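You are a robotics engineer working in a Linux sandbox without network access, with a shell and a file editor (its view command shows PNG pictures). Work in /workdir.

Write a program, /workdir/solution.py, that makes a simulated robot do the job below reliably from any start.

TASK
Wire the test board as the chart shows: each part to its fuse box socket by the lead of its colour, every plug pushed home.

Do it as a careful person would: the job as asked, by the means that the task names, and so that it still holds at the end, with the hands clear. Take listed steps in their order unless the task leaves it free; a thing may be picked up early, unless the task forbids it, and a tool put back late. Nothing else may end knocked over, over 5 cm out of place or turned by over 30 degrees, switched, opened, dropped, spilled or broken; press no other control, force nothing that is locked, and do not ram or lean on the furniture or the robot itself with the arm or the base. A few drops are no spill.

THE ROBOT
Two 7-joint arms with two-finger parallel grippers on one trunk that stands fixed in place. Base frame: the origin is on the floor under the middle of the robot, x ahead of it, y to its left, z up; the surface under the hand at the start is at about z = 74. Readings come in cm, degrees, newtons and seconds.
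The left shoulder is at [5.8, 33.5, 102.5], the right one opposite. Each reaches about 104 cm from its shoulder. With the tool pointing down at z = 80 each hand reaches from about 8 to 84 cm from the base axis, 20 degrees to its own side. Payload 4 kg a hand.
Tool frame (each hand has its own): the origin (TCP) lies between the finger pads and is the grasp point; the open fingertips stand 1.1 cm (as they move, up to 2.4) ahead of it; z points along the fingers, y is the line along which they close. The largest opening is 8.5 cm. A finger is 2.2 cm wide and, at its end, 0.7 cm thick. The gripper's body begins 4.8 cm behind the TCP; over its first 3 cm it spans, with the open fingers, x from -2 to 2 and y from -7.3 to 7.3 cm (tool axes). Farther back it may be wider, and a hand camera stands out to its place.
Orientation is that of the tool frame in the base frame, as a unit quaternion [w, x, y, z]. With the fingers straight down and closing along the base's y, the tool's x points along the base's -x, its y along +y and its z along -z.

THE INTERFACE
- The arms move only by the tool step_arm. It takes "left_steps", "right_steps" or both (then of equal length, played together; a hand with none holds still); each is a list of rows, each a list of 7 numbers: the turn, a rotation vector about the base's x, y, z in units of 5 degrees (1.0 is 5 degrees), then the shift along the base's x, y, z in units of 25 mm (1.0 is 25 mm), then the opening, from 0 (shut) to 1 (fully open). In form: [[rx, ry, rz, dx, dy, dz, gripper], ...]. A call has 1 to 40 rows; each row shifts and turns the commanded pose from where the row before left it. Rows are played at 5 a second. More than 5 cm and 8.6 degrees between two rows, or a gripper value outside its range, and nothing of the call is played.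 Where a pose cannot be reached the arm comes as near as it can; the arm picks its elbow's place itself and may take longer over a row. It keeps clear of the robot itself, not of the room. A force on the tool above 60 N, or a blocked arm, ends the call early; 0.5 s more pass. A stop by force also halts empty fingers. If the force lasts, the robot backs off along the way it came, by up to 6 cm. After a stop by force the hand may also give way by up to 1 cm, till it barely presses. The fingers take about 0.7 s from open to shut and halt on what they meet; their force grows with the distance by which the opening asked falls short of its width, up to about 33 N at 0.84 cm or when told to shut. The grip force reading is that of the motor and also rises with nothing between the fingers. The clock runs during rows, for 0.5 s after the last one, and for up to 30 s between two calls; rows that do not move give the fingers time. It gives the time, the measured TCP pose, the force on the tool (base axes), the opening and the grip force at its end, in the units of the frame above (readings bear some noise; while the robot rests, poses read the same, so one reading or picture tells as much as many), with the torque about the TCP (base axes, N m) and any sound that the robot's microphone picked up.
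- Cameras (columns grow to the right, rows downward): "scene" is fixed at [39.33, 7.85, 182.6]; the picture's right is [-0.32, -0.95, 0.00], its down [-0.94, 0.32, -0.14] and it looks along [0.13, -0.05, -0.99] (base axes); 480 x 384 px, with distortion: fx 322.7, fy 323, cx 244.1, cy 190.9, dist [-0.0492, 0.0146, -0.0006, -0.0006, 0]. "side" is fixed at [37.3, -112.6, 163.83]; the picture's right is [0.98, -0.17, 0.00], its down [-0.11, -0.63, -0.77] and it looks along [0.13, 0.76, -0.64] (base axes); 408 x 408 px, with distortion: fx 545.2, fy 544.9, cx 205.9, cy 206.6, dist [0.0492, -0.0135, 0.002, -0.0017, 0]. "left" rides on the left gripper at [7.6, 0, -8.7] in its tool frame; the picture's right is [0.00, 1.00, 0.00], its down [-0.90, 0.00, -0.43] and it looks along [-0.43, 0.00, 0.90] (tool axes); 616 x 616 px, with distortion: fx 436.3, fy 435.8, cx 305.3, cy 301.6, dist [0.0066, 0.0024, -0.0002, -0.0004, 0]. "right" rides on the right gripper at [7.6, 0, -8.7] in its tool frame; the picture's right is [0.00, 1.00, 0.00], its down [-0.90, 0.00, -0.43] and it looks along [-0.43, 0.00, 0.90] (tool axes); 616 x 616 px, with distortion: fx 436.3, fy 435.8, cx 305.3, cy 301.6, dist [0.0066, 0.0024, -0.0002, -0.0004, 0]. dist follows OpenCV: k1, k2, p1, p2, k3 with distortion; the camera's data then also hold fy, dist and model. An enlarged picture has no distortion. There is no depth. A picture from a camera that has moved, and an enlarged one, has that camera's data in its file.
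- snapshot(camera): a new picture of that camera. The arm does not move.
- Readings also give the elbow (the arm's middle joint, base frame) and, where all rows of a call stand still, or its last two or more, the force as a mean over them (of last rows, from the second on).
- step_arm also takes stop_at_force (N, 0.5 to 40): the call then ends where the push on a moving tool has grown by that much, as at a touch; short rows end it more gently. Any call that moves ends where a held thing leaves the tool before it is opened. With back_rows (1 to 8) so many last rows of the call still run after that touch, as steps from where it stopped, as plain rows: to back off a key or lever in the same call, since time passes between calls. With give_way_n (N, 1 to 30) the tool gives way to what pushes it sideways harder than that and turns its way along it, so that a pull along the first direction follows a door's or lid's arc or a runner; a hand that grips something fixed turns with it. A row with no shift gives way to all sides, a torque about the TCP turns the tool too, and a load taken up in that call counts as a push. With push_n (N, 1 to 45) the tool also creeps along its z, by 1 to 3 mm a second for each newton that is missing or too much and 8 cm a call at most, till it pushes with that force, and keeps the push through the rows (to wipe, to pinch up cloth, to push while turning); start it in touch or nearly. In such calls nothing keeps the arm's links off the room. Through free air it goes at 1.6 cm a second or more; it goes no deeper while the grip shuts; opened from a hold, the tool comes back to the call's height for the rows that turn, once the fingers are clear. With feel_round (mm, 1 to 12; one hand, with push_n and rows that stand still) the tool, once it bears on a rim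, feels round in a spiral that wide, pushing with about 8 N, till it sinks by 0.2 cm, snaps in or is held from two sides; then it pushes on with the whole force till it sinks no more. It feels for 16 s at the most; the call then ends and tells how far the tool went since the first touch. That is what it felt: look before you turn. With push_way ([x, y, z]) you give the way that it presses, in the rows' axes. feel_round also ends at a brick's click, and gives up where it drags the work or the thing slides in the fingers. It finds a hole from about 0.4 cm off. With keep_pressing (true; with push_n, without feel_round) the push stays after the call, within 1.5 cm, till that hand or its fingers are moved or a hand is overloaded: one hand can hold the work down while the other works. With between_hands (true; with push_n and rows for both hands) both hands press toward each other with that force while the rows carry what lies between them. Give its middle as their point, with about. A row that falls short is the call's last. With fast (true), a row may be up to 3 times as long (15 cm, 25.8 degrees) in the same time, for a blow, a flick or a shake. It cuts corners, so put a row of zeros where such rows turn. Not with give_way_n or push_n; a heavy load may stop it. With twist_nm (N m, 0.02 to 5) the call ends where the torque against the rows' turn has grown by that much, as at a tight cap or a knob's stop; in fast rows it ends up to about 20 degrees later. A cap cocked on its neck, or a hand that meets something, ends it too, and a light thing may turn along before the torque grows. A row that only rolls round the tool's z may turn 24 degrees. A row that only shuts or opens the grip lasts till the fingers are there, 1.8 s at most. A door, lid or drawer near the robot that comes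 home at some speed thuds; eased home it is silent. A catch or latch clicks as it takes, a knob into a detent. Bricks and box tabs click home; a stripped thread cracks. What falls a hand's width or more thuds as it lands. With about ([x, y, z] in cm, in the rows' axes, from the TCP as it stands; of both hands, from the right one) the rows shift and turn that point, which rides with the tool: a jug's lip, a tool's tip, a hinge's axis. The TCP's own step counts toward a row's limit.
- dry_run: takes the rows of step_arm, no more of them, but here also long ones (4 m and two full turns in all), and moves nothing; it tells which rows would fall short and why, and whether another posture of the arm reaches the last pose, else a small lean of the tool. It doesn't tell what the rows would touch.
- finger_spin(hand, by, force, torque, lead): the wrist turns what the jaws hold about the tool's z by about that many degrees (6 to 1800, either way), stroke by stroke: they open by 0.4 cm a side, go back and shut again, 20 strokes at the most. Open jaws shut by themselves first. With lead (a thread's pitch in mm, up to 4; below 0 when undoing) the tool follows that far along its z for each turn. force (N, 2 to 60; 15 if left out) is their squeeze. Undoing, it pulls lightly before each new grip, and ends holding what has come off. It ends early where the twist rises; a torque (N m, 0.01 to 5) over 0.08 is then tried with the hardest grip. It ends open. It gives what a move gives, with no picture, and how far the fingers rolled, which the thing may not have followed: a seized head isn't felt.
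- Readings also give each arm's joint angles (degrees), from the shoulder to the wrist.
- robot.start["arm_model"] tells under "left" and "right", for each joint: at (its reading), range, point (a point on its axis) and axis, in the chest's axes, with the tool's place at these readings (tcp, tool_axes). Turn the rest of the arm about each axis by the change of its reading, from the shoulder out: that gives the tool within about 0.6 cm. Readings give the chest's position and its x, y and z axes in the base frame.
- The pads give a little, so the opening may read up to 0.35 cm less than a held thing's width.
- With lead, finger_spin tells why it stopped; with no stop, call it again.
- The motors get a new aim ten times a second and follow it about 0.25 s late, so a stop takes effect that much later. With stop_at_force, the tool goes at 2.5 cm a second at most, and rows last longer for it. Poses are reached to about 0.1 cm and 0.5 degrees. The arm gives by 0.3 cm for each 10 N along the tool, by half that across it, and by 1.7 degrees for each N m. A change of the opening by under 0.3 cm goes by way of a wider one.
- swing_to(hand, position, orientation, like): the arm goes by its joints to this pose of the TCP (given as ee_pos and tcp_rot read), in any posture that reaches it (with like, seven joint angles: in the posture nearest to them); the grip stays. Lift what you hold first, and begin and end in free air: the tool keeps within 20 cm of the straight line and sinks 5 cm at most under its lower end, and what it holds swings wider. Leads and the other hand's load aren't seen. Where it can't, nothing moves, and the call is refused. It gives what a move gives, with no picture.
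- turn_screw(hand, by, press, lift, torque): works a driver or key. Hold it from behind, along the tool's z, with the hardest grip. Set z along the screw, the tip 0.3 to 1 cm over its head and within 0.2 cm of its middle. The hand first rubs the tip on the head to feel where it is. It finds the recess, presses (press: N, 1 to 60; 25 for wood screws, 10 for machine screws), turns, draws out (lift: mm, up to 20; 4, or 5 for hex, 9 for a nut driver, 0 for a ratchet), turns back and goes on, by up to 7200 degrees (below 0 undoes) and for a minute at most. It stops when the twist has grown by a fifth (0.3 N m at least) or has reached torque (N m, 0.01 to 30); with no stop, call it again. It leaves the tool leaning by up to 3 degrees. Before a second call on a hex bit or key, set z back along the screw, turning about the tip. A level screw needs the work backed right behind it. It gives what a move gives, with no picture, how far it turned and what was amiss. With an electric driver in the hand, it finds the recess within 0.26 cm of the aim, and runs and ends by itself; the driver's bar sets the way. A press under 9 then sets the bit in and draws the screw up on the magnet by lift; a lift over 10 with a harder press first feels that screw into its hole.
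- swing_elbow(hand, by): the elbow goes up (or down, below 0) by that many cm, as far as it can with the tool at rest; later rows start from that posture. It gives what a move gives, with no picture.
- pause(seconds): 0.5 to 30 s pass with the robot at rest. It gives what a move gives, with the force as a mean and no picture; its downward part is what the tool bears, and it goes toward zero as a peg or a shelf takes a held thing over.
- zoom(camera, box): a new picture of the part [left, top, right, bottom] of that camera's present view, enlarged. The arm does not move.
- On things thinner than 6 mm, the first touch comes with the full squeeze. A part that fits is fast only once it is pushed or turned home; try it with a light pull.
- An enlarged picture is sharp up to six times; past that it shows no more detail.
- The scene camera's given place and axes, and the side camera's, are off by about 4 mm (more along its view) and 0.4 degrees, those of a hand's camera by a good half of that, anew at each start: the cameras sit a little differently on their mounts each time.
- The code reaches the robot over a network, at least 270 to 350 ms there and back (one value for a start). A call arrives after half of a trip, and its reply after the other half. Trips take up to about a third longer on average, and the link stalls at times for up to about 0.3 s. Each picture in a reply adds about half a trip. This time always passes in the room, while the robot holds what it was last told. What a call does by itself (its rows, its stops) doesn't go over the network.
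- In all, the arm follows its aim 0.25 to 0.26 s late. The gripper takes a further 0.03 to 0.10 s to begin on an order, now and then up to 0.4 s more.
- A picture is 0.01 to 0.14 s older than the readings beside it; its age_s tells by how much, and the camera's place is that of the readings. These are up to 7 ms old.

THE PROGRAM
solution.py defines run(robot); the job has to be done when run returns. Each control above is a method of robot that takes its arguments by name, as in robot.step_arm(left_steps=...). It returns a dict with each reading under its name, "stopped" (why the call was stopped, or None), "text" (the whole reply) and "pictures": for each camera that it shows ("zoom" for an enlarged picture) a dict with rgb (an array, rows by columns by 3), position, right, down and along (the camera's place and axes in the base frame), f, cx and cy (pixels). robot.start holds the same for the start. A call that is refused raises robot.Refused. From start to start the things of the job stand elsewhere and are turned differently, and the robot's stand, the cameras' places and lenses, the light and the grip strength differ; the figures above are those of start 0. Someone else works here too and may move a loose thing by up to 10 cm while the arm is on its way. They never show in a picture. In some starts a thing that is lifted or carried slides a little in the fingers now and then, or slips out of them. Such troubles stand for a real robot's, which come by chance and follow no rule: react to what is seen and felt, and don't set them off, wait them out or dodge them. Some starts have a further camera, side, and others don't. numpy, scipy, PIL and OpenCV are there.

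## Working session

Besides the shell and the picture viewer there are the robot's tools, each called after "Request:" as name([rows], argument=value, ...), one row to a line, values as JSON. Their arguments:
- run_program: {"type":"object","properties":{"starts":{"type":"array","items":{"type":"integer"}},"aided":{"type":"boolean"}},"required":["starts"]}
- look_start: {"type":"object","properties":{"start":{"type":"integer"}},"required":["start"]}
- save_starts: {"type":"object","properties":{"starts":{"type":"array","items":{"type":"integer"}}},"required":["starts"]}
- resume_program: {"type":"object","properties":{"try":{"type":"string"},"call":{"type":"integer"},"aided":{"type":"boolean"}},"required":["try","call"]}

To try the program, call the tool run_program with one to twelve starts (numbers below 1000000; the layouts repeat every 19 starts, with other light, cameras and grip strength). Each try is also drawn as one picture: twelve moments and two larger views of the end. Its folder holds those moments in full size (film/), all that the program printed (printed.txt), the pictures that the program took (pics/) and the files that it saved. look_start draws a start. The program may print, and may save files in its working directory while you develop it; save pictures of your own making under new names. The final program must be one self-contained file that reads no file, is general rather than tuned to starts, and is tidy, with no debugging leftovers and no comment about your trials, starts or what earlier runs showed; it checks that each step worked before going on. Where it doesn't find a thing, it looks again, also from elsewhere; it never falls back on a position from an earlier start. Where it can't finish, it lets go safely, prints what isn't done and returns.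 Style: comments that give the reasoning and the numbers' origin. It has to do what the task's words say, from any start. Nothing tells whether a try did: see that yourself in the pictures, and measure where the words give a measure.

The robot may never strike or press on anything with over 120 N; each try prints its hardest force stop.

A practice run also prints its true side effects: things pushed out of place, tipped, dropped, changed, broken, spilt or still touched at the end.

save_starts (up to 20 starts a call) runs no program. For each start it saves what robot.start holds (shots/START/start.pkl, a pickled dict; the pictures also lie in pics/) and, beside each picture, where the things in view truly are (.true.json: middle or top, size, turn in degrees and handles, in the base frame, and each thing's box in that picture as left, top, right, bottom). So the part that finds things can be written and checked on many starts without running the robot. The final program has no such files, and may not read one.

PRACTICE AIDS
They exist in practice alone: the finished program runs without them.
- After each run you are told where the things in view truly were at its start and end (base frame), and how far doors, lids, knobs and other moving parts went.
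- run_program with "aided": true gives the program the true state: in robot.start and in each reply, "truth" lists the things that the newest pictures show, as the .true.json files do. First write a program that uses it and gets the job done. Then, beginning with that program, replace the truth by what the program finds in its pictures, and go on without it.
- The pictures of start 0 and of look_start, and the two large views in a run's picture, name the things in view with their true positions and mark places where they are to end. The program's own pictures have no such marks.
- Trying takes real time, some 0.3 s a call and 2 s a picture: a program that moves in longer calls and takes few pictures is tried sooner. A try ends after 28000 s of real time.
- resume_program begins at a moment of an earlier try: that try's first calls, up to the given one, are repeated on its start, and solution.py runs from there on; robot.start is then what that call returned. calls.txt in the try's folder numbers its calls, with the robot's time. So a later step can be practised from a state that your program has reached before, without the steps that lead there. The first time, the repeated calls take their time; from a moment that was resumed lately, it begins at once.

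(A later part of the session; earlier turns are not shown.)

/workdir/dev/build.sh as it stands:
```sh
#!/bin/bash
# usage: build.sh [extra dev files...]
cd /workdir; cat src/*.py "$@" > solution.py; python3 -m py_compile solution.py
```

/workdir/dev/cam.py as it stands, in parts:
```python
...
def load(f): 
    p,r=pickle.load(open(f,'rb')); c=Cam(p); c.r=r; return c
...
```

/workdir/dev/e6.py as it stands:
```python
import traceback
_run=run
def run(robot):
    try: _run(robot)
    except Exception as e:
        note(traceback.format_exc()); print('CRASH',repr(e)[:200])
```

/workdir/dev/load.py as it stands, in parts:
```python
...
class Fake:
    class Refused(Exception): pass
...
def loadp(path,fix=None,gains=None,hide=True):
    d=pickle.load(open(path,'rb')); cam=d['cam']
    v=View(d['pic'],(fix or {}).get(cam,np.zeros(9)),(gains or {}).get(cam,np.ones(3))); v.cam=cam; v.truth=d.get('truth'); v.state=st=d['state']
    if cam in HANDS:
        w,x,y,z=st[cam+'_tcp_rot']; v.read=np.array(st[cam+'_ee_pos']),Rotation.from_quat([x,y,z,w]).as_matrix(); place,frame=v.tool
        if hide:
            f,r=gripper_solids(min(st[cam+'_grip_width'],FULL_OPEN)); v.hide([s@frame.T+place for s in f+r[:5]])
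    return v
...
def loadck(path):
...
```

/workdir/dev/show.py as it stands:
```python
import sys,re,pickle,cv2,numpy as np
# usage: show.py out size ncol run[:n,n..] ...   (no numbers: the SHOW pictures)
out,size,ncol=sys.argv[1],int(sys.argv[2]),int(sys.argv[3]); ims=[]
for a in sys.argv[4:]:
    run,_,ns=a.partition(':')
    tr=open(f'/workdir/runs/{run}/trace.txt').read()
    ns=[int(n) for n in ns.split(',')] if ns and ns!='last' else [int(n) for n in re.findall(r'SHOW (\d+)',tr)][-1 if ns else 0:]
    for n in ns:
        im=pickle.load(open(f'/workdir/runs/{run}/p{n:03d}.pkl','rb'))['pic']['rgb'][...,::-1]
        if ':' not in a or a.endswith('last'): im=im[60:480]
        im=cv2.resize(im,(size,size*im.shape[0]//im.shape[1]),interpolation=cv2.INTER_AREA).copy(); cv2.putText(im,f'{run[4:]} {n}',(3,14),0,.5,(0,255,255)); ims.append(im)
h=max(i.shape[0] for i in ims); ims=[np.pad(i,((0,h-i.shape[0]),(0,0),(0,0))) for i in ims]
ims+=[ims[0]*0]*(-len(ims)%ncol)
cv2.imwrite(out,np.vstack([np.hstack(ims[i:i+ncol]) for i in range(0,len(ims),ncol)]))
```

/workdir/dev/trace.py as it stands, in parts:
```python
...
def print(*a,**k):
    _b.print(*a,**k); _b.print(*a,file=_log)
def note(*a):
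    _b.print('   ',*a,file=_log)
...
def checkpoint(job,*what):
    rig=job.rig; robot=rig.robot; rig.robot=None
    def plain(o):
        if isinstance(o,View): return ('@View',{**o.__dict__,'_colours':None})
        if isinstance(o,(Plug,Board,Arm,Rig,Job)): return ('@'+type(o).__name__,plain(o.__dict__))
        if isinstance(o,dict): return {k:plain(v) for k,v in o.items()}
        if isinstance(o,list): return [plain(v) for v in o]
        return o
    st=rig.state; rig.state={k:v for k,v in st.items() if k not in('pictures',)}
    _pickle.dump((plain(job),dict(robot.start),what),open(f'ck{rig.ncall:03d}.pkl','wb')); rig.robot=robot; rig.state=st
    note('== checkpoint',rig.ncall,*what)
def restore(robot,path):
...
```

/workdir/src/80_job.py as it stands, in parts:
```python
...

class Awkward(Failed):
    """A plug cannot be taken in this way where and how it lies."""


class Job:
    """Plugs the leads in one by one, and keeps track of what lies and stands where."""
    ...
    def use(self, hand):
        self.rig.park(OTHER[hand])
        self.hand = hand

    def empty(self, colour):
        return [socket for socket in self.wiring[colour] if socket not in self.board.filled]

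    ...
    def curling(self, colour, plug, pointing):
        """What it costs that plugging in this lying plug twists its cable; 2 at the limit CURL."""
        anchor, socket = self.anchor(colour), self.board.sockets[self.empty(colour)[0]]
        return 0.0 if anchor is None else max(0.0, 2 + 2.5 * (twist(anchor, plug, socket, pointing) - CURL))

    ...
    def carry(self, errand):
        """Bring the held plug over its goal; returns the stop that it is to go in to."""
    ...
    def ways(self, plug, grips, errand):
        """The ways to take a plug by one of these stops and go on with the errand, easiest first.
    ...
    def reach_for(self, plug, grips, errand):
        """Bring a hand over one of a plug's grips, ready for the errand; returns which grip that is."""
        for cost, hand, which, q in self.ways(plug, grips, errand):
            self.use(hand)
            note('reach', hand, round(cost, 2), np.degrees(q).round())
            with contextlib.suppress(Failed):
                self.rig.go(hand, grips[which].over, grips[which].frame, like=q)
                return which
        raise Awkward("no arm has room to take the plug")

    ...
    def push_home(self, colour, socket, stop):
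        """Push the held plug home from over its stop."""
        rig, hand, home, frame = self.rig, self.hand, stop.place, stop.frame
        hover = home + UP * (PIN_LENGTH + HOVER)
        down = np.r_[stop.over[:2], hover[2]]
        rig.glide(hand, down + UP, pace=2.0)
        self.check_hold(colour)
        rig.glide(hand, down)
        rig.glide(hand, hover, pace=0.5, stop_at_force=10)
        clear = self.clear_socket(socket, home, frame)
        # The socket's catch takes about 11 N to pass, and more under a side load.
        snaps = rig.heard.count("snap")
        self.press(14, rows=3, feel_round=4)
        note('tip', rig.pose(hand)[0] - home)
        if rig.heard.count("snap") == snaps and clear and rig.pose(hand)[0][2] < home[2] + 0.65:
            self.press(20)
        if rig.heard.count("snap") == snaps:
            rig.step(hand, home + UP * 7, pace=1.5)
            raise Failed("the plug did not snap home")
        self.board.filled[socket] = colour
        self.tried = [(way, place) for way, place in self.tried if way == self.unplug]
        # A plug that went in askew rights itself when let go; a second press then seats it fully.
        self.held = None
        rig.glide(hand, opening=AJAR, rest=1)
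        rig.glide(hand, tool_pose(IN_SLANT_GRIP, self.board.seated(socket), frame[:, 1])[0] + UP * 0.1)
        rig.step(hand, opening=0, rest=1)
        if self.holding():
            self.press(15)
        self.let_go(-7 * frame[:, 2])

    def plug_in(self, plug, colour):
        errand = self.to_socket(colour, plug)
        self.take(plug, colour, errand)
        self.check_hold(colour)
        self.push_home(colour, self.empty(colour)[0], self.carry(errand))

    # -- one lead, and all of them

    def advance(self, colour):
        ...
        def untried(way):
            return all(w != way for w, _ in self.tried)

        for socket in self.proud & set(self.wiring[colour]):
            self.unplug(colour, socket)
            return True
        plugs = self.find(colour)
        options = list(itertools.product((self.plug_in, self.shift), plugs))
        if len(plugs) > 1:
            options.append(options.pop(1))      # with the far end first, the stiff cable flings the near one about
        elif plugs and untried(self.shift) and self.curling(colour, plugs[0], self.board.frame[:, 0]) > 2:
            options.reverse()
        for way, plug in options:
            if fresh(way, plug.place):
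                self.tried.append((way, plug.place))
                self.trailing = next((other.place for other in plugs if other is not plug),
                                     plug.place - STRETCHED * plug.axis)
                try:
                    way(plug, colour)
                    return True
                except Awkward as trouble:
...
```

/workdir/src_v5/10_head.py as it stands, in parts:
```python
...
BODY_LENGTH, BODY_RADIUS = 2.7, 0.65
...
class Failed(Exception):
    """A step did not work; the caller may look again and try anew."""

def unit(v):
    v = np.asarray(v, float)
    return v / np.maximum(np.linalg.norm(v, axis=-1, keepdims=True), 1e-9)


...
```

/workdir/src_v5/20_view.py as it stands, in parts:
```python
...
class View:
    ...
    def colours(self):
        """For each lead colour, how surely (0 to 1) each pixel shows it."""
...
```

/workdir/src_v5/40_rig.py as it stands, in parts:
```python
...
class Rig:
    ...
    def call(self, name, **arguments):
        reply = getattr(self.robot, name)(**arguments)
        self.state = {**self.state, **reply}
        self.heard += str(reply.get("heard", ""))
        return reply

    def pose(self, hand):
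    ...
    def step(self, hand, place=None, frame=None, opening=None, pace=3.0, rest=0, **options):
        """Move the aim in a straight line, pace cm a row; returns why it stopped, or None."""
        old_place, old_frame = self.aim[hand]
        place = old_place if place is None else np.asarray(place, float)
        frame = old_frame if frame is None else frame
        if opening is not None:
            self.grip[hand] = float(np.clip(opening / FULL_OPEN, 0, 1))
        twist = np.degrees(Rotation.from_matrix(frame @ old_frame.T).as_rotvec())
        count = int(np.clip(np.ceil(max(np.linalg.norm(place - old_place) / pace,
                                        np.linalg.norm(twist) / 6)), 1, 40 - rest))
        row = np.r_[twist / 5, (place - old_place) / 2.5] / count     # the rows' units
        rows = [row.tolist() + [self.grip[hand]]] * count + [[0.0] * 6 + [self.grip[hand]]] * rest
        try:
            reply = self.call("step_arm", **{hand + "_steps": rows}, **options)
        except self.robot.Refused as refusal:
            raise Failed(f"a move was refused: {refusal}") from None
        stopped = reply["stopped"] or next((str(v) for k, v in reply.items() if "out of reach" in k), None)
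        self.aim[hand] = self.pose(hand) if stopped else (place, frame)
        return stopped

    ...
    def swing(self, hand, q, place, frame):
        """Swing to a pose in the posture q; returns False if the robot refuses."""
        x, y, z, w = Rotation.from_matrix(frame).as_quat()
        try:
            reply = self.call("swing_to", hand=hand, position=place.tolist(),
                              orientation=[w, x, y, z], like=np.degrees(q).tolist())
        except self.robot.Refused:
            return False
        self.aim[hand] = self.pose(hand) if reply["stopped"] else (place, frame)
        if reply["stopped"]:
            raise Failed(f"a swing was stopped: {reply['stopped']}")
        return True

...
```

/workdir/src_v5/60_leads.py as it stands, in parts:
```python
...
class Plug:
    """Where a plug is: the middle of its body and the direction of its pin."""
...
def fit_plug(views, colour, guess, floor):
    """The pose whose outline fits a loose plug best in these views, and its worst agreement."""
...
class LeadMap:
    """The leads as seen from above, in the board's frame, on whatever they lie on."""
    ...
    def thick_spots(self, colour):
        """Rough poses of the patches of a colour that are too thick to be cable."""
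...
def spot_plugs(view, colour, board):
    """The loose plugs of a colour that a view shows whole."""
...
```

```bash
cd /workdir && python3 - <<'EOF'
def sub(p,*pairs):
    s=open(p).read()
    for a,b in pairs:
        assert s.count(a)==1,(p,a,s.count(a))
        s=s.replace(a,b)
    open(p,'w').write(s)
sub('src/10_head.py',('''def unit(v):''','''class Refused(Failed):
    """The robot would not begin a call."""


class Awkward(Failed):
    """A plug cannot be taken in this way where and how it lies."""


def unit(v):'''))
sub('src/80_job.py',('''class Awkward(Failed):
    """A plug cannot be taken in this way where and how it lies."""


''',''),
('''        self.tried = [(way, place) for way, place in self.tried if way == self.unplug]
''',''),
('''        self.push_home(colour, self.empty(colour)[0], self.carry(errand))
''','''        self.push_home(colour, self.empty(colour)[0], self.carry(errand))
        # The other plug starts afresh, but a lead is taken out again only once.
        self.tried = [(way, place) for way, place in self.tried if way == self.unplug]
'''),
('''        for cost, hand, which, q in self.ways(plug, grips, errand):
            self.use(hand)
            note('reach', hand, round(cost, 2), np.degrees(q).round())
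''','''        for _, hand, which, q in self.ways(plug, grips, errand):
            self.use(hand)
            note('reach', hand, round(_, 2), np.degrees(q).round())
'''),
('''        elif plugs and untried(self.shift) and self.curling(colour, plugs[0], self.board.frame[:, 0]) > 2:
            options.reverse()
''','''        elif plugs and untried(self.shift) and self.curling(colour, plugs[0], self.board.frame[:, 0]) > 2:
            options.reverse()       # from where it lies, the cable would curl
'''))
sub('src/40_rig.py',('''        reply = getattr(self.robot, name)(**arguments)
''','''        try:
            reply = getattr(self.robot, name)(**arguments)
        except self.robot.Refused as refusal:
            raise Refused(f"{name} was refused: {refusal}") from None
'''),
('''        try:
            reply = self.call("step_arm", **{hand + "_steps": rows}, **options)
        except self.robot.Refused as refusal:
            raise Failed(f"a move was refused: {refusal}") from None
''','''        reply = self.call("step_arm", **{hand + "_steps": rows}, **options)
'''),
('''        except self.robot.Refused:
            return False''','''        except Refused:
            return False'''))
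EOF
cat > dev/final.sh <<'EOF'
#!/bin/bash
# the clean build: src without the dev notes
cd /workdir; cat src/*.py | grep -v -E '^ *(note|checkpoint)\(' > solution.py; python3 -m py_compile solution.py
grep -n -E 'note\(|checkpoint|truth|ncall|pickle|open\(' solution.py; awk 'length>120{print FILENAME": "FNR": "length}' solution.py; wc -l solution.py
EOF
chmod +x dev/final.sh; dev/final.sh; python3 -m pyflakes solution.py 2>&1 | head; dev/build.sh dev/trace.py dev/e6.py
```

```text
1782 solution.py
python3.13: No module named pyflakes
```

Request:
run_program(starts=[988,989,990,991,992,993,994,995,996,998,1000,1004], aided=false)

```text
start 988: the program ran to its end; ended at 112 s after 41 calls; force stops 0; side effects: none; picture: runs/019_start988/film.png
truly, at the start (base frame, cm): blue lead middle [47.8, 16.3, 74.3]; blue bullet plug middle [48.5, 33.4, 74.6], turned 177.0 degrees; blue bullet plug middle [47.2, -0.9, 74.6], turned -2.0 degrees; green lead middle [46.7, -25.8, 74.4]; green bullet plug middle [51.0, -9.2, 74.6], turned -15.0 degrees; green bullet plug middle [41.9, -42.3, 74.6], turned 164.0 degrees; orange lead middle [42.0, 9.5, 74.3]; orange bullet plug middle [42.9, 26.7, 74.6], turned 177.0 degrees; orange bullet plug middle [41.2, -7.6, 74.6], turned -2.0 degrees; yellow lead middle [52.5, 16.0, 74.3]; yellow bullet plug middle [52.9, 33.2, 74.6], turned 178.0 degrees; yellow bullet plug middle [52.1, -1.2, 74.6], turned -1.0 degrees; red lead middle [46.7, -32.4, 74.3]; red bullet plug middle [47.3, -15.3, 74.6], turned -2.0 degrees; red bullet plug middle [46.0, -49.6, 74.6], turned 177.0 degrees
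truly, at the end (base frame, cm): blue lead middle [47.8, 16.3, 74.3]; blue bullet plug middle [48.5, 33.4, 74.6], turned 177.0 degrees; blue bullet plug middle [47.2, -0.9, 74.6], turned -2.0 degrees; green lead middle [46.7, -25.8, 74.4]; green bullet plug middle [51.0, -9.2, 74.6], turned -15.0 degrees; green bullet plug middle [41.9, -42.3, 74.6], turned 164.0 degrees; orange lead middle [42.0, 9.5, 74.3]; orange bullet plug middle [42.9, 26.7, 74.6], turned 177.0 degrees; orange bullet plug middle [41.2, -7.6, 74.6], turned -2.0 degrees; yellow lead middle [52.5, 16.0, 74.3]; yellow bullet plug middle [52.9, 33.2, 74.6], turned 178.0 degrees; yellow bullet plug middle [52.1, -1.2, 74.6], turned -1.0 degrees; red lead middle [46.7, -32.4, 74.3]; red bullet plug middle [47.3, -15.3, 74.6], turned -2.0 degrees; red bullet plug middle [46.0, -49.6, 74.6], turned 177.0 degrees
board at [61.9  -4.99 74.01], turned 0.1 degrees; sockets fit to 0.11 px
wiring in the order orange, green, yellow, blue, red
orange lead: the plug is no longer where it was seen
CRASH PicklingError("Can't pickle <class '<run_path>.Job'>: import of module '<run_path>' failed")

start 989: the program ran to its end; ended at 230 s after 99 calls; force stops 0; side effects: none; picture: runs/019_start989/film.png
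truly, at the start (base frame, cm): blue lead middle [42.7, 21.1, 74.3]; blue bullet plug middle [43.9, 38.3, 74.6], turned 176.0 degrees; blue bullet plug middle [41.6, 4.0, 74.6], turned -3.0 degrees; green lead middle [48.3, -19.7, 74.3]; green bullet plug middle [46.3, -2.6, 74.6], turned 7.0 degrees; green bullet plug middle [50.2, -36.7, 74.6], turned -174.0 degrees; orange lead middle [36.1, 10.5, 74.3]; orange bullet plug middle [36.1, 27.6, 74.6], turned 179.0 degrees; orange bullet plug middle [36.2, -6.7, 74.6], turned 1.0 degrees; yellow lead middle [49.4, 26.5, 74.3]; yellow bullet plug middle [52.2, 43.4, 74.6], turned 170.0 degrees; yellow bullet plug middle [46.8, 9.5, 74.6], turned -8.0 degrees; red lead middle [44.0, -28.2, 74.3]; red bullet plug middle [42.7, -11.1, 74.6], turned 5.0 degrees; red bullet plug middle [45.1, -45.3, 74.6], turned -177.0 degrees
truly, at the end (base frame, cm): blue lead middle [42.8, 21.1, 74.3]; blue bullet plug middle [43.8, 38.3, 74.7], turned 119.0 degrees; blue bullet plug middle [41.5, 4.0, 74.7], turned 2.0 degrees; green lead middle [48.3, -19.7, 74.3]; green bullet plug middle [46.3, -2.6, 74.6], turned 7.0 degrees; green bullet plug middle [50.2, -36.7, 74.6], turned -174.0 degrees; orange lead middle [49.3, 4.5, 78.8]; orange bullet plug middle [35.1, 12.0, 74.6], turned 63.0 degrees; orange bullet plug middle [56.9, -4.0, 78.9], turned 162.0 degrees; yellow lead middle [49.4, 26.5, 74.3]; yellow bullet plug middle [52.2, 43.4, 74.6], turned 170.0 degrees; yellow bullet plug middle [46.8, 9.5, 74.6], turned -8.0 degrees; red lead middle [44.0, -28.2, 74.3]; red bullet plug middle [42.7, -11.1, 74.6], turned 5.0 degrees; red bullet plug middle [45.1, -45.3, 74.6], turned -177.0 degrees
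board at [56.89 -0.   74.06], turned 0.1 degrees; sockets fit to 0.12 px
wiring in the order orange, green, yellow, blue, red
orange lead: a cable lies too close to the plug
CRASH PicklingError("Can't pickle <class '<run_path>.Job'>: import of module '<run_path>' failed")

start 990: the program ran to its end; ended at 214 s after 91 calls; force stops 0; side effects: none; picture: runs/019_start990/film.png
truly, at the start (base frame, cm): blue lead middle [40.5, 9.6, 74.6]; blue bullet plug middle [50.1, 23.4, 74.7], turned 134.0 degrees; blue bullet plug middle [36.8, -6.6, 74.6], turned -1.0 degrees; green lead middle [44.9, -36.9, 74.3]; green bullet plug middle [42.2, -20.0, 74.6], turned 10.0 degrees; green bullet plug middle [47.5, -53.9, 74.6], turned -172.0 degrees; orange lead middle [38.0, 21.2, 74.3]; orange bullet plug middle [37.5, 38.2, 74.6], turned -177.0 degrees; orange bullet plug middle [39.6, 4.3, 74.6], turned 10.0 degrees; yellow lead middle [45.6, 10.7, 74.3]; yellow bullet plug middle [45.3, 27.9, 74.6], turned -178.0 degrees; yellow bullet plug middle [46.3, -6.5, 74.6], turned 3.0 degrees; red lead middle [38.7, -36.6, 74.3]; red bullet plug middle [37.1, -19.6, 74.6], turned 6.0 degrees; red bullet plug middle [40.1, -53.8, 74.6], turned -175.0 degrees; wiring chart middle [88.4, -2.2, 87.3], turned -92.0 degrees
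truly, at the end (base frame, cm): blue lead middle [40.5, 9.6, 74.6]; blue bullet plug middle [50.1, 23.4, 74.7], turned 134.0 degrees; blue bullet plug middle [36.8, -6.6, 74.6], turned -1.0 degrees; green lead middle [41.3, -0.5, 80.4]; green bullet plug middle [51.9, -2.0, 78.9], turned 100.0 degrees; green bullet plug middle [32.8, 9.6, 74.7], turned 27.0 degrees; orange lead middle [38.0, 21.2, 74.3]; orange bullet plug middle [37.5, 38.2, 74.6], turned -177.0 degrees; orange bullet plug middle [39.6, 4.3, 74.6], turned 10.0 degrees; yellow lead middle [45.6, 10.7, 74.3]; yellow bullet plug middle [45.3, 27.9, 74.6], turned -178.0 degrees; yellow bullet plug middle [46.3, -6.5, 74.6], turned 3.0 degrees; red lead middle [38.7, -36.6, 74.3]; red bullet plug middle [37.1, -19.6, 74.6], turned 6.0 degrees; red bullet plug middle [40.1, -53.8, 74.6], turned -175.0 degrees
board at [ 51.89 -10.01  74.02], turned -0.0 degrees; sockets fit to 0.08 px
wiring in the order green, blue, orange, yellow, red
CRASH PicklingError("Can't pickle <class '<run_path>.Job'>: import of module '<run_path>' failed")

start 991: the program ran to its end; ended at 206 s after 89 calls; force stops 0; side effects: none; picture: runs/019_start991/film.png
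truly, at the start (base frame, cm): blue lead middle [41.8, 30.2, 74.3]; blue bullet plug middle [41.2, 47.4, 74.6], turned -178.0 degrees; blue bullet plug middle [42.4, 13.1, 74.6], turned 3.0 degrees; green lead middle [38.0, -17.7, 74.3]; green bullet plug middle [38.7, -0.6, 74.6], turned -2.0 degrees; green bullet plug middle [37.1, -34.9, 74.6], turned 177.0 degrees; orange lead middle [36.6, 26.8, 74.3]; orange bullet plug middle [35.9, 44.0, 74.6], turned -178.0 degrees; orange bullet plug middle [37.4, 9.7, 74.6], turned 3.0 degrees; yellow lead middle [43.6, 22.0, 74.3]; yellow bullet plug middle [40.1, 38.7, 74.7], turned -160.0 degrees; yellow bullet plug middle [46.5, 5.1, 74.6], turned 11.0 degrees; red lead middle [48.4, -20.1, 74.3]; red bullet plug middle [50.1, -3.1, 74.6], turned -6.0 degrees; red bullet plug middle [46.5, -37.2, 74.6], turned 173.0 degrees
truly, at the end (base frame, cm): blue lead middle [41.8, 30.2, 74.3]; blue bullet plug middle [41.1, 47.4, 74.7], turned 170.0 degrees; blue bullet plug middle [42.3, 13.1, 74.7], turned 9.0 degrees; green lead middle [38.0, -17.7, 74.3]; green bullet plug middle [38.7, -0.6, 74.6], turned -2.0 degrees; green bullet plug middle [37.1, -34.9, 74.6], turned 177.0 degrees; orange lead middle [50.2, 9.5, 78.6]; orange bullet plug middle [36.5, 18.2, 74.7], turned 57.0 degrees; orange bullet plug middle [56.9, 1.0, 78.9], turned 101.0 degrees; yellow lead middle [43.6, 22.0, 74.4]; yellow bullet plug middle [40.0, 38.7, 74.7], turned 16.0 degrees; yellow bullet plug middle [46.4, 5.1, 74.7], turned 23.0 degrees; red lead middle [48.4, -20.1, 74.3]; red bullet plug middle [50.1, -3.1, 74.6], turned -6.0 degrees; red bullet plug middle [46.5, -37.2, 74.6], turned 173.0 degrees
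board at [56.9   5.01 74.02], turned 0.0 degrees; sockets fit to 0.07 px
wiring in the order orange, yellow, red, green, blue
orange lead: the hand has no room at the plug
CRASH PicklingError("Can't pickle <class '<run_path>.Job'>: import of module '<run_path>' failed")

start 992: the program ran to its end; ended at 350 s after 165 calls; force stops 0; side effects: none; picture: runs/019_start992/film.png
truly, at the start (base frame, cm): blue lead middle [51.9, 29.3, 74.3]; blue bullet plug middle [54.6, 46.3, 74.6], turned -8.0 degrees; blue bullet plug middle [48.4, 12.5, 74.6], turned 166.0 degrees; green lead middle [46.5, -23.9, 74.3]; green bullet plug middle [51.6, -7.5, 74.6], turned -17.0 degrees; green bullet plug middle [41.2, -40.2, 74.6], turned 162.0 degrees; orange lead middle [40.9, 23.8, 74.3]; orange bullet plug middle [39.6, 40.9, 74.6], turned -176.0 degrees; orange bullet plug middle [42.4, 6.7, 74.6], turned 5.0 degrees; yellow lead middle [51.0, 18.4, 74.4]; yellow bullet plug middle [51.2, 35.5, 74.6], turned -1.0 degrees; yellow bullet plug middle [50.3, 1.3, 74.6], turned 178.0 degrees; red lead middle [45.6, -12.2, 74.3]; red bullet plug middle [45.7, 5.0, 74.6], turned -1.0 degrees; red bullet plug middle [45.3, -29.3, 74.6], turned 178.0 degrees
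truly, at the end (base frame, cm): blue lead middle [52.0, 29.3, 74.3]; blue bullet plug middle [54.8, 46.3, 74.7], turned 164.0 degrees; blue bullet plug middle [48.5, 12.5, 74.7], turned -10.0 degrees; green lead middle [46.5, -23.9, 74.3]; green bullet plug middle [51.6, -7.5, 74.6], turned -17.0 degrees; green bullet plug middle [41.2, -40.2, 74.6], turned 162.0 degrees; orange lead middle [70.5, -3.9, 82.2]; orange bullet plug middle [70.5, 0.0, 78.3], turned 66.0 degrees; orange bullet plug middle [61.9, -4.0, 78.9], turned 162.0 degrees; yellow lead middle [54.5, 6.6, 78.5]; yellow bullet plug middle [40.0, 5.2, 74.7], turned 110.0 degrees; yellow bullet plug middle [61.9, 0.0, 78.9], turned 159.0 degrees; red lead middle [45.6, -12.2, 74.3]; red bullet plug middle [45.7, 5.0, 74.7], turned 0.0 degrees; red bullet plug middle [45.3, -29.3, 74.7], turned 178.0 degrees
board at [61.92  0.03 74.  ], turned 0.1 degrees; sockets fit to 0.06 px
wiring in the order orange, yellow, red, green, blue
CRASH PicklingError("Can't pickle <class '<run_path>.Job'>: import of module '<run_path>' failed")

start 993: the program ran to its end; ended at 139 s after 57 calls; force stops 0; side effects: none; picture: runs/019_start993/film.png
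truly, at the start (base frame, cm): blue lead middle [38.4, 25.2, 74.3]; blue bullet plug middle [38.7, 42.4, 74.6], turned 179.0 degrees; blue bullet plug middle [38.3, 8.1, 74.6], turned 0.0 degrees; green lead middle [44.6, -26.8, 74.3]; green bullet plug middle [44.4, -9.7, 74.6], turned 1.0 degrees; green bullet plug middle [44.6, -44.0, 74.6], turned 180.0 degrees; orange lead middle [30.1, 20.8, 74.3]; orange bullet plug middle [29.7, 37.9, 74.6], turned -179.0 degrees; orange bullet plug middle [30.6, 3.6, 74.6], turned 2.0 degrees; yellow lead middle [43.4, 25.8, 74.3]; yellow bullet plug middle [44.8, 42.9, 74.6], turned 175.0 degrees; yellow bullet plug middle [42.0, 8.7, 74.6], turned -4.0 degrees; red lead middle [37.8, -16.7, 74.3]; red bullet plug middle [43.8, -0.6, 74.6], turned -20.0 degrees; red bullet plug middle [31.6, -32.7, 74.6], turned 159.0 degrees; wiring chart middle [86.2, -1.2, 87.3], turned -88.0 degrees
truly, at the end (base frame, cm): blue lead middle [38.4, 25.2, 74.3]; blue bullet plug middle [38.7, 42.4, 74.6], turned 179.0 degrees; blue bullet plug middle [38.3, 8.1, 74.6], turned 0.0 degrees; green lead middle [44.6, -26.8, 74.3]; green bullet plug middle [44.4, -9.7, 74.6], turned 1.0 degrees; green bullet plug middle [44.6, -44.0, 74.6], turned 180.0 degrees; orange lead middle [33.1, 3.0, 74.3]; orange bullet plug middle [31.3, 20.0, 74.7], turned -173.0 degrees; orange bullet plug middle [35.3, -13.9, 74.6], turned 8.0 degrees; yellow lead middle [43.4, 25.8, 74.3]; yellow bullet plug middle [44.8, 42.9, 74.6], turned 175.0 degrees; yellow bullet plug middle [42.0, 8.7, 74.6], turned -4.0 degrees; red lead middle [37.8, -16.7, 74.3]; red bullet plug middle [43.8, -0.6, 74.6], turned -20.0 degrees; red bullet plug middle [31.6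, -32.7, 74.6], turned 159.0 degrees
board at [51.88  0.02 74.05], turned -0.0 degrees; sockets fit to 0.11 px
wiring in the order orange, green, yellow, blue, red
orange lead: no arm has room to take the plug
CRASH PicklingError("Can't pickle <class '<run_path>.Job'>: import of module '<run_path>' failed")

start 994: the program ran to its end; ended at 136 s after 55 calls; force stops 0; side effects: none; picture: runs/019_start994/film.png
truly, at the start (base frame, cm): blue lead middle [33.2, 15.5, 74.3]; blue bullet plug middle [36.2, 32.4, 74.6], turned 170.0 degrees; blue bullet plug middle [30.3, -1.4, 74.6], turned -9.0 degrees; green lead middle [42.8, -23.0, 74.3]; green bullet plug middle [41.6, -5.8, 74.6], turned 4.0 degrees; green bullet plug middle [43.9, -40.1, 74.6], turned -177.0 degrees; orange lead middle [32.2, 26.6, 74.4]; orange bullet plug middle [30.2, 43.7, 74.6], turned -174.0 degrees; orange bullet plug middle [34.3, 9.6, 74.7], turned 3.0 degrees; yellow lead middle [42.6, 21.2, 74.3]; yellow bullet plug middle [45.7, 38.1, 74.6], turned 169.0 degrees; yellow bullet plug middle [39.6, 4.3, 74.6], turned -10.0 degrees; red lead middle [34.7, -20.4, 74.3]; red bullet plug middle [37.4, -3.5, 74.6], turned -9.0 degrees; red bullet plug middle [31.7, -37.4, 74.6], turned 170.0 degrees; wiring chart middle [88.1, -1.3, 87.3], turned -95.0 degrees
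truly, at the end (base frame, cm): blue lead middle [33.2, 15.5, 74.3]; blue bullet plug middle [36.1, 32.5, 74.7], turned 134.0 degrees; blue bullet plug middle [30.2, -1.4, 74.7], turned 117.0 degrees; green lead middle [42.8, -23.0, 74.3]; green bullet plug middle [41.6, -5.8, 74.6], turned 4.0 degrees; green bullet plug middle [43.9, -40.1, 74.6], turned -177.0 degrees; orange lead middle [31.6, 8.4, 74.7]; orange bullet plug middle [31.9, 25.5, 74.7], turned 179.0 degrees; orange bullet plug middle [32.3, -8.7, 74.7], turned 3.0 degrees; yellow lead middle [42.6, 21.2, 74.3]; yellow bullet plug middle [45.7, 38.1, 74.6], turned 169.0 degrees; yellow bullet plug middle [39.6, 4.3, 74.6], turned -10.0 degrees; red lead middle [34.7, -20.4, 74.3]; red bullet plug middle [37.4, -3.5, 74.6], turned -9.0 degrees; red bullet plug middle [31.7, -37.4, 74.6], turned 170.0 degrees
board at [51.9   0.04 74.  ], turned -0.1 degrees; sockets fit to 0.16 px
wiring in the order orange, green, yellow, red, blue
orange lead: no arm has room to take the plug
CRASH PicklingError("Can't pickle <class '<run_path>.Job'>: import of module '<run_path>' failed")

start 995: the program ran to its end; ended at 205 s after 89 calls; force stops 0; side effects: none; picture: runs/019_start995/film.png
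truly, at the start (base frame, cm): blue lead middle [34.5, 16.5, 74.3]; blue bullet plug middle [34.6, 33.7, 74.6], turned 179.0 degrees; blue bullet plug middle [34.5, -0.6, 74.6], turned 0.0 degrees; green lead middle [50.3, -26.9, 74.3]; green bullet plug middle [46.4, -10.2, 74.6], turned 14.0 degrees; green bullet plug middle [54.2, -43.6, 74.6], turned -167.0 degrees; orange lead middle [39.2, 23.6, 74.3]; orange bullet plug middle [38.6, 40.8, 74.6], turned -178.0 degrees; orange bullet plug middle [39.9, 6.4, 74.6], turned 3.0 degrees; yellow lead middle [49.2, 24.5, 74.3]; yellow bullet plug middle [53.7, 41.0, 74.6], turned 158.0 degrees; yellow bullet plug middle [45.5, 7.7, 74.6], turned -14.0 degrees; red lead middle [50.0, -17.4, 74.4]; red bullet plug middle [46.8, -0.6, 74.6], turned 12.0 degrees; red bullet plug middle [53.6, -34.1, 74.7], turned -156.0 degrees
truly, at the end (base frame, cm): blue lead middle [34.5, 16.5, 74.3]; blue bullet plug middle [34.6, 33.7, 74.6], turned 179.0 degrees; blue bullet plug middle [34.5, -0.6, 74.6], turned 0.0 degrees; green lead middle [50.3, -26.9, 74.3]; green bullet plug middle [46.4, -10.2, 74.6], turned 14.0 degrees; green bullet plug middle [54.2, -43.6, 74.6], turned -167.0 degrees; orange lead middle [51.8, 5.5, 78.5]; orange bullet plug middle [39.4, 15.9, 74.6], turned 52.0 degrees; orange bullet plug middle [56.9, -4.0, 78.9], turned 100.0 degrees; yellow lead middle [49.0, 24.3, 74.3]; yellow bullet plug middle [53.6, 40.9, 74.7], turned -11.0 degrees; yellow bullet plug middle [45.5, 7.6, 74.7], turned -14.0 degrees; red lead middle [50.0, -17.4, 74.4]; red bullet plug middle [46.8, -0.6, 74.6], turned 12.0 degrees; red bullet plug middle [53.6, -34.1, 74.7], turned -156.0 degrees
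board at [56.89  0.03 74.03], turned 0.1 degrees; sockets fit to 0.11 px
wiring in the order orange, yellow, red, green, blue
orange lead: the hand has no room at the plug
CRASH PicklingError("Can't pickle <class '<run_path>.Job'>: import of module '<run_path>' failed")

start 996: the program ran to its end; ended at 205 s after 88 calls; force stops 0; side effects: none; picture: runs/019_start996/film.png
truly, at the start (base frame, cm): blue lead middle [37.4, 17.0, 74.3]; blue bullet plug middle [38.3, 34.2, 74.6], turned 177.0 degrees; blue bullet plug middle [36.6, -0.1, 74.6], turned -2.0 degrees; green lead middle [33.0, -23.0, 74.3]; green bullet plug middle [32.1, -5.9, 74.6], turned 3.0 degrees; green bullet plug middle [33.8, -40.2, 74.6], turned -179.0 degrees; orange lead middle [41.9, 27.3, 74.3]; orange bullet plug middle [40.4, 44.4, 74.6], turned 7.0 degrees; orange bullet plug middle [41.7, 10.1, 74.6], turned 175.0 degrees; yellow lead middle [44.3, 7.5, 74.3]; yellow bullet plug middle [44.7, 24.6, 74.6], turned 178.0 degrees; yellow bullet plug middle [43.9, -9.7, 74.6], turned -2.0 degrees; red lead middle [37.1, -17.3, 74.3]; red bullet plug middle [39.7, -0.5, 74.6], turned -2.0 degrees; red bullet plug middle [31.2, -33.3, 74.6], turned 151.0 degrees
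truly, at the end (base frame, cm): blue lead middle [37.4, 17.0, 74.3]; blue bullet plug middle [38.3, 34.2, 74.6], turned 177.0 degrees; blue bullet plug middle [36.6, -0.1, 74.6], turned -2.0 degrees; green lead middle [33.0, -23.0, 74.3]; green bullet plug middle [32.1, -5.9, 74.6], turned 3.0 degrees; green bullet plug middle [33.8, -40.2, 74.6], turned -179.0 degrees; orange lead middle [45.6, -0.4, 78.3]; orange bullet plug middle [31.8, 8.1, 74.6], turned 62.0 degrees; orange bullet plug middle [51.9, -9.0, 78.9], turned 78.0 degrees; yellow lead middle [44.5, 7.5, 74.3]; yellow bullet plug middle [44.7, 24.6, 74.7], turned 16.0 degrees; yellow bullet plug middle [43.7, -9.7, 74.7], turned 145.0 degrees; red lead middle [37.1, -17.3, 74.3]; red bullet plug middle [39.7, -0.5, 74.6], turned -2.0 degrees; red bullet plug middle [31.2, -33.3, 74.6], turned 151.0 degrees
board at [51.88 -5.01 74.07], turned 0.1 degrees; sockets fit to 0.16 px
wiring in the order orange, yellow, red, green, blue
orange lead: the hand has no room at the plug
CRASH PicklingError("Can't pickle <class '<run_path>.Job'>: import of module '<run_path>' failed")

start 998: the program ran to its end; ended at 164 s after 63 calls; force stops 0; side effects: none; picture: runs/019_start998/film.png
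truly, at the start (base frame, cm): blue lead middle [42.6, 15.7, 74.3]; blue bullet plug middle [43.9, 32.9, 74.6], turned 175.0 degrees; blue bullet plug middle [41.3, -1.4, 74.6], turned -4.0 degrees; green lead middle [50.7, -25.2, 74.3]; green bullet plug middle [50.3, -8.0, 74.6], turned 2.0 degrees; green bullet plug middle [50.9, -42.4, 74.6], turned -180.0 degrees; orange lead middle [37.2, 6.1, 74.3]; orange bullet plug middle [37.9, 23.2, 74.6], turned 177.0 degrees; orange bullet plug middle [36.7, -11.1, 74.6], turned -1.0 degrees; yellow lead middle [49.1, 16.9, 74.3]; yellow bullet plug middle [49.0, 34.1, 74.6], turned -180.0 degrees; yellow bullet plug middle [49.4, -0.3, 74.6], turned 1.0 degrees; red lead middle [35.6, -21.9, 74.3]; red bullet plug middle [35.6, -4.7, 74.6], turned 0.0 degrees; red bullet plug middle [35.4, -39.1, 74.6], turned 179.0 degrees
truly, at the end (base frame, cm): blue lead middle [42.5, 15.7, 74.3]; blue bullet plug middle [43.8, 32.9, 74.7], turned 172.0 degrees; blue bullet plug middle [41.3, -1.4, 74.7], turned -1.0 degrees; green lead middle [50.7, -25.2, 74.3]; green bullet plug middle [50.3, -8.0, 74.6], turned 2.0 degrees; green bullet plug middle [50.9, -42.4, 74.6], turned -180.0 degrees; orange lead middle [41.0, 0.2, 74.3]; orange bullet plug middle [38.2, 17.1, 74.7], turned -178.0 degrees; orange bullet plug middle [44.8, -16.4, 74.7], turned 17.0 degrees; yellow lead middle [49.1, 16.9, 74.3]; yellow bullet plug middle [49.0, 34.1, 74.6], turned -180.0 degrees; yellow bullet plug middle [49.4, -0.3, 74.6], turned 1.0 degrees; red lead middle [34.9, -21.7, 74.3]; red bullet plug middle [35.6, -4.5, 74.7], turned -7.0 degrees; red bullet plug middle [35.5, -38.9, 74.7], turned -178.0 degrees
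board at [ 56.89 -10.02  74.03], turned 0.1 degrees; sockets fit to 0.11 px
wiring in the order orange, green, yellow, blue, red
orange lead: a cable lies too close to the plug
CRASH PicklingError("Can't pickle <class '<run_path>.Job'>: import of module '<run_path>' failed")

start 1000: the program ran to its end; ended at 190 s after 85 calls; force stops 0; side effects: none; picture: runs/019_start1000/film.png
truly, at the start (base frame, cm): blue lead middle [39.2, 8.6, 74.3]; blue bullet plug middle [39.9, 25.7, 74.6], turned -13.0 degrees; blue bullet plug middle [40.9, -8.5, 74.6], turned -176.0 degrees; green lead middle [55.9, -23.8, 74.3]; green bullet plug middle [56.2, -6.6, 74.6], turned -1.0 degrees; green bullet plug middle [55.9, -41.0, 74.6], turned 179.0 degrees; orange lead middle [42.8, 21.0, 74.3]; orange bullet plug middle [42.5, 38.1, 74.6], turned 178.0 degrees; orange bullet plug middle [41.6, 3.9, 74.6], turned -12.0 degrees; yellow lead middle [52.8, 19.6, 74.3]; yellow bullet plug middle [52.9, 36.8, 74.6], turned 179.0 degrees; yellow bullet plug middle [52.8, 2.5, 74.6], turned 0.0 degrees; red lead middle [48.5, -20.4, 74.3]; red bullet plug middle [49.1, -3.3, 74.6], turned -2.0 degrees; red bullet plug middle [47.7, -37.6, 74.6], turned 177.0 degrees
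truly, at the end (base frame, cm): blue lead middle [39.2, 8.6, 74.3]; blue bullet plug middle [39.9, 25.7, 74.6], turned -13.0 degrees; blue bullet plug middle [40.9, -8.5, 74.6], turned -176.0 degrees; green lead middle [55.9, -23.8, 74.3]; green bullet plug middle [56.2, -6.6, 74.6], turned -1.0 degrees; green bullet plug middle [55.9, -41.0, 74.6], turned 179.0 degrees; orange lead middle [56.3, 0.9, 78.7]; orange bullet plug middle [43.8, 11.0, 74.6], turned 52.0 degrees; orange bullet plug middle [61.9, -9.0, 78.9], turned 143.0 degrees; yellow lead middle [52.8, 19.6, 74.3]; yellow bullet plug middle [52.8, 36.8, 74.7], turned 172.0 degrees; yellow bullet plug middle [52.8, 2.5, 74.7], turned 4.0 degrees; red lead middle [48.5, -20.4, 74.3]; red bullet plug middle [49.1, -3.3, 74.6], turned -2.0 degrees; red bullet plug middle [47.7, -37.6, 74.6], turned 177.0 degrees
board at [61.89 -5.03 74.  ], turned 0.0 degrees; sockets fit to 0.09 px
wiring in the order orange, green, yellow, blue, red
orange lead: the hand has no room at the plug
CRASH PicklingError("Can't pickle <class '<run_path>.Job'>: import of module '<run_path>' failed")

start 1004: the program ran to its end; ended at 227 s after 97 calls; force stops 0; side effects: none; picture: runs/019_start1004/film.png
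truly, at the start (base frame, cm): blue lead middle [46.1, 14.8, 74.3]; blue bullet plug middle [46.5, 32.0, 74.6], turned -1.0 degrees; blue bullet plug middle [45.6, -2.3, 74.6], turned 178.0 degrees; green lead middle [42.8, -33.6, 74.3]; green bullet plug middle [43.0, -16.4, 74.6], turned 0.0 degrees; green bullet plug middle [42.5, -50.7, 74.6], turned 178.0 degrees; orange lead middle [32.4, 1.0, 74.3]; orange bullet plug middle [34.5, 18.0, 74.6], turned 173.0 degrees; orange bullet plug middle [30.6, -16.1, 74.6], turned -4.0 degrees; yellow lead middle [40.6, 9.5, 74.3]; yellow bullet plug middle [44.3, 26.2, 74.6], turned -9.0 degrees; yellow bullet plug middle [35.9, -7.1, 74.6], turned 161.0 degrees; red lead middle [33.2, -25.8, 74.3]; red bullet plug middle [32.0, -8.7, 74.6], turned 2.0 degrees; red bullet plug middle [34.6, -42.9, 74.6], turned -176.0 degrees
truly, at the end (base frame, cm): blue lead middle [46.1, 14.8, 74.3]; blue bullet plug middle [46.5, 32.0, 74.6], turned -1.0 degrees; blue bullet plug middle [45.6, -2.3, 74.6], turned 178.0 degrees; green lead middle [47.2, 0.6, 77.8]; green bullet plug middle [51.9, -2.0, 78.9], turned 97.0 degrees; green bullet plug middle [39.1, 13.2, 74.6], turned 29.0 degrees; orange lead middle [32.4, 1.0, 74.3]; orange bullet plug middle [34.5, 18.0, 74.6], turned 173.0 degrees; orange bullet plug middle [30.6, -16.1, 74.6], turned -4.0 degrees; yellow lead middle [40.6, 9.5, 74.3]; yellow bullet plug middle [44.3, 26.2, 74.6], turned -9.0 degrees; yellow bullet plug middle [35.9, -7.1, 74.6], turned 161.0 degrees; red lead middle [33.2, -25.8, 74.3]; red bullet plug middle [32.0, -8.7, 74.6], turned 2.0 degrees; red bullet plug middle [34.6, -42.9, 74.6], turned -176.0 degrees
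board at [51.93 -9.98 74.02], turned 0.1 degrees; sockets fit to 0.10 px
wiring in the order green, blue, orange, yellow, red
CRASH PicklingError("Can't pickle <class '<run_path>.Job'>: import of module '<run_path>' failed")
```

```bash
cd /workdir && python3 - <<'EOF'
s=open('dev/trace.py').read()
s=s.replace("        if isinstance(o,list): return [plain(v) for v in o]\n        return o\n    st=","        if isinstance(o,list): return [plain(v) for v in o]\n        if type(o) is tuple: return tuple(plain(v) for v in o)\n        if callable(o): return o.__name__\n        return o\n    st=")
s=s.replace("    _pickle.dump((plain(job),dict(robot.start),what),open(f'ck{rig.ncall:03d}.pkl','wb')); rig.robot=robot; rig.state=st","    try: _pickle.dump((plain(job),dict(robot.start),what),open(f'ck{rig.ncall:03d}.pkl','wb'))\n    except Exception as e: note('no checkpoint',e)\n    rig.robot=robot; rig.state=st")
open('dev/trace.py','w').write(s)
EOF
dev/build.sh dev/trace.py dev/e6.py; mkdir -p /tmp/ckt && cd /tmp/ckt && python3 - <<'EOF'
import runpy,pickle
g=runpy.run_path('/workdir/solution.py')
class R: start=pickle.load(open('/workdir/shots/0/start.pkl','rb'))
r=R(); job,_=g['restore'](r,'/workdir/runs/018_start3/ck408.pkl'); job.tried=[(job.shift,job.board.origin)]
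g['checkpoint'](job,'x'); print(open('trace.txt').read()[-200:]); print(pickle.load(open('ck408.pkl','rb'))[0][1]['tried'])
EOF
cd /workdir; tail -22 runs/019_start988/trace.txt | head -12 | cut -c1-200; ls runs/019_start988/p0[3-4]*
```

```text
    == checkpoint 408 x

[('shift', array([56.9 ,  4.99, 74.01]))]
       #39 t=108.9 step_  L [41.31, -5.95, 87.66] J [8, 40, -22, 114, 104, -33, -41] w 2.63 F [0.0, -0.4, -0.4]   
       #40 t=110.5 step_  L [41.3, -5.99, 94.02] J [10, 31, -18, 112, 113, -40, -56] w 2.63 F [0.3, 0.2, -0.2]   
       #41 t=112.1 step_  L [41.29, -5.98, 93.98] J [10, 31, -19, 112, 113, -39, -55] w 8.51 F [0.06, 0.13, 0.1]   
    Traceback (most recent call last):
  File "solution.py", line 1857, in run
    try: _run(robot)
         ~~~~^^^^^^^
  File "solution.py", line 1782, in run
    job.work()
    ~~~~~~~~^^
  File "solution.py", line 1767, in work
    self.wire(colour)
runs/019_start988/p030.pkl
runs/019_start988/p034.pkl
runs/019_start988/p037.pkl
```

```bash
cd /workdir; sed -n '/checkpoint/,/#39/p' runs/019_start988/trace.txt | cut -c1-200; python3 dev/show.py /tmp/a.png 600 2 019_start988:34,37
```

```text
    == checkpoint 34 orange
    reach left 1.57 [  7.  45. -23. 115.  99. -31. -33.]
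       #35 t=102.4 swing  L [57.56, -1.1, 85.79] J [0, 45, -32, 106, 88, -6, 1] w 8.5 F [0.5, -0.6, 0.4] dJ 1   
       #36 t=105.2 swing  L [41.23, -6.03, 84.65] J [7, 45, -23, 115, 99, -31, -33] w 8.5 F [-0.4, 0.0, 0.1] dJ 0   
       #37 t=105.2 snaps left    
orange lead: the plug is no longer where it was seen
       #38 t=107.7 step_  L [41.31, -5.98, 84.63] J [7, 45, -23, 115, 100, -31, -33] w 2.63 F [-0.02, -0.11, -0.11]   
       #39 t=108.9 step_  L [41.31, -5.95, 87.66] J [8, 40, -22, 114, 104, -33, -41] w 2.63 F [0.0, -0.4, -0.4]   
    checkpoint(self, colour)
    ~~~~~~~~~~^^^^^^^^^^^^^^
  File "solution.py", line 1831, in checkpoint
    _pickle.dump((plain(job),dict(robot.start),what),open(f'ck{rig.ncall:03d}.pkl','wb')); rig.robot=robot; rig.state=st
    ~~~~~~~~~~~~^^^^^^^^^^^^^^^^^^^^^^^^^^^^^^^^^^^^^^^^^^^^^^^^^^^^^^^^^^^^^^^^^^^^^^^^^
_pickle.PicklingError: Can't pickle <class '<run_path>.Job'>: import of module '<run_path>' failed

CRASH PicklingError("Can't pickle <class '<run_path>.Job'>: import of module '<run_path>' failed")
```

View /tmp/a.png

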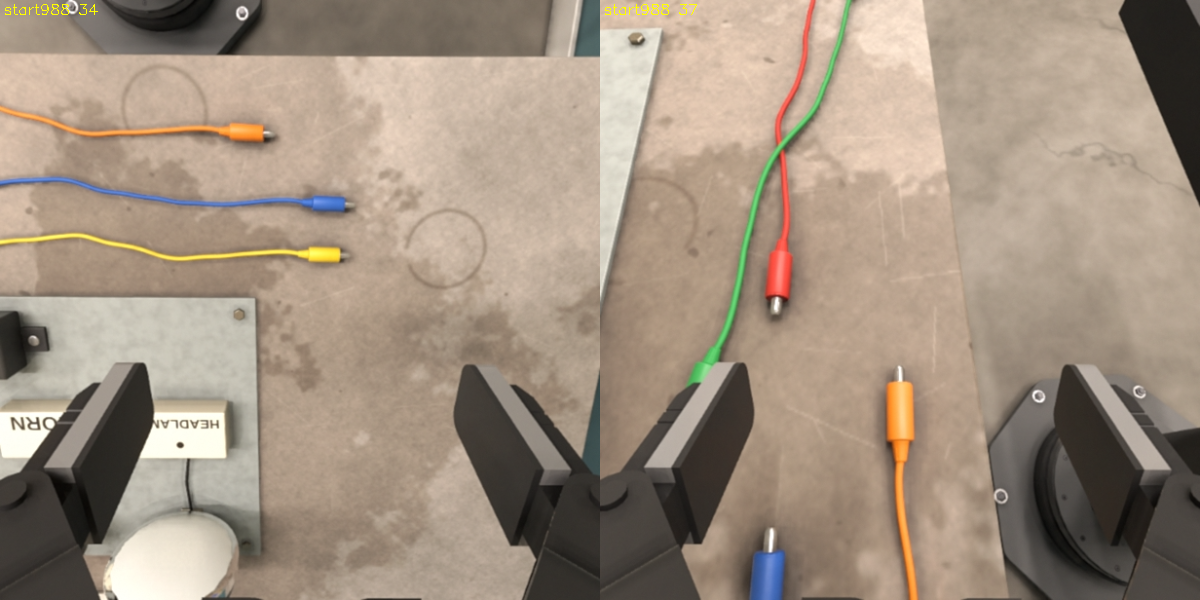

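```bash
cd /workdir; cat > v/t14.py <<'EOF'
exec(open('/workdir/dev/load.py').read())
job,_=loadck('/workdir/runs/019_start988/ck034.pkl'); b=job.board; rig=job.rig
print(rig.gains, [(p.place,p.axis) for p in job.loose['orange']])
v=loadp('/workdir/runs/019_start988/p037.pkl',rig.fix,rig.gains)
print([(p.place,p.axis) for p in spot_plugs(v,'orange',b)])
m=LeadMap([v],b,BODY_RADIUS)
for place,along in m.thick_spots('orange'):
    print(place,along)
    for s in (1,-1):
        p,a=fit_plug([v],'orange',Plug(place,s*along*[1,1,0]),place[2]-.65); print(p.place,p.axis,a)
c=v.colours(); out=np.hstack([v.rgb[...,::-1],cv2.cvtColor((c['orange']*255).astype(np.uint8),cv2.COLOR_GRAY2BGR),cv2.cvtColor((c['yellow']*255).astype(np.uint8),cv2.COLOR_GRAY2BGR)])
cv2.imwrite('/tmp/a.png',np.hstack([cv2.resize(out[340:520,250+616*i:370+616*i],None,fx=3,fy=3) for i in range(3)]))
rgb=v.rgb.astype(np.float32)*v.gains.astype(np.float32); hsv=cv2.cvtColor(rgb/255,cv2.COLOR_RGB2HSV)
print(v.rgb[420,294:324:2].T); print(hsv[420,294:324:2].T)
EOF
python3 v/t14.py
```

```text
{'scene': array([0.85, 1.01, 1.2 ]), 'left': array([0.89, 1.  , 1.14]), 'right': array([0.86, 0.99, 1.2 ])} [(array([41.19, -7.59, 74.77]), array([-0.07, -0.99, -0.1 ])), (array([42.88, 26.56, 74.74]), array([0.05, 1.  , 0.06]))]
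[]
[[161 235 255 255 254 254 255 255 255 255 254 254 255 245 167]
 [ 95 126 143 156 167 178 192 209 212 204 192 180 169 153 117]
 [ 54  41  38  51  65  84 111 136 141 127 103  82  67  71  84]]
[[24.75 29.44 32.74 34.98 36.91 38.15 39.49 45.62 47.12 43.75 41.55 39.43 37.14 31.75 24.44]
 [ 0.57  0.78  0.81  0.74  0.67  0.58  0.44  0.31  0.29  0.36  0.48  0.59  0.66  0.63  0.35]
 [ 0.56  0.82  0.89  0.89  0.88  0.88  0.89  0.89  0.89  0.89  0.88  0.88  0.89  0.85  0.58]]
```

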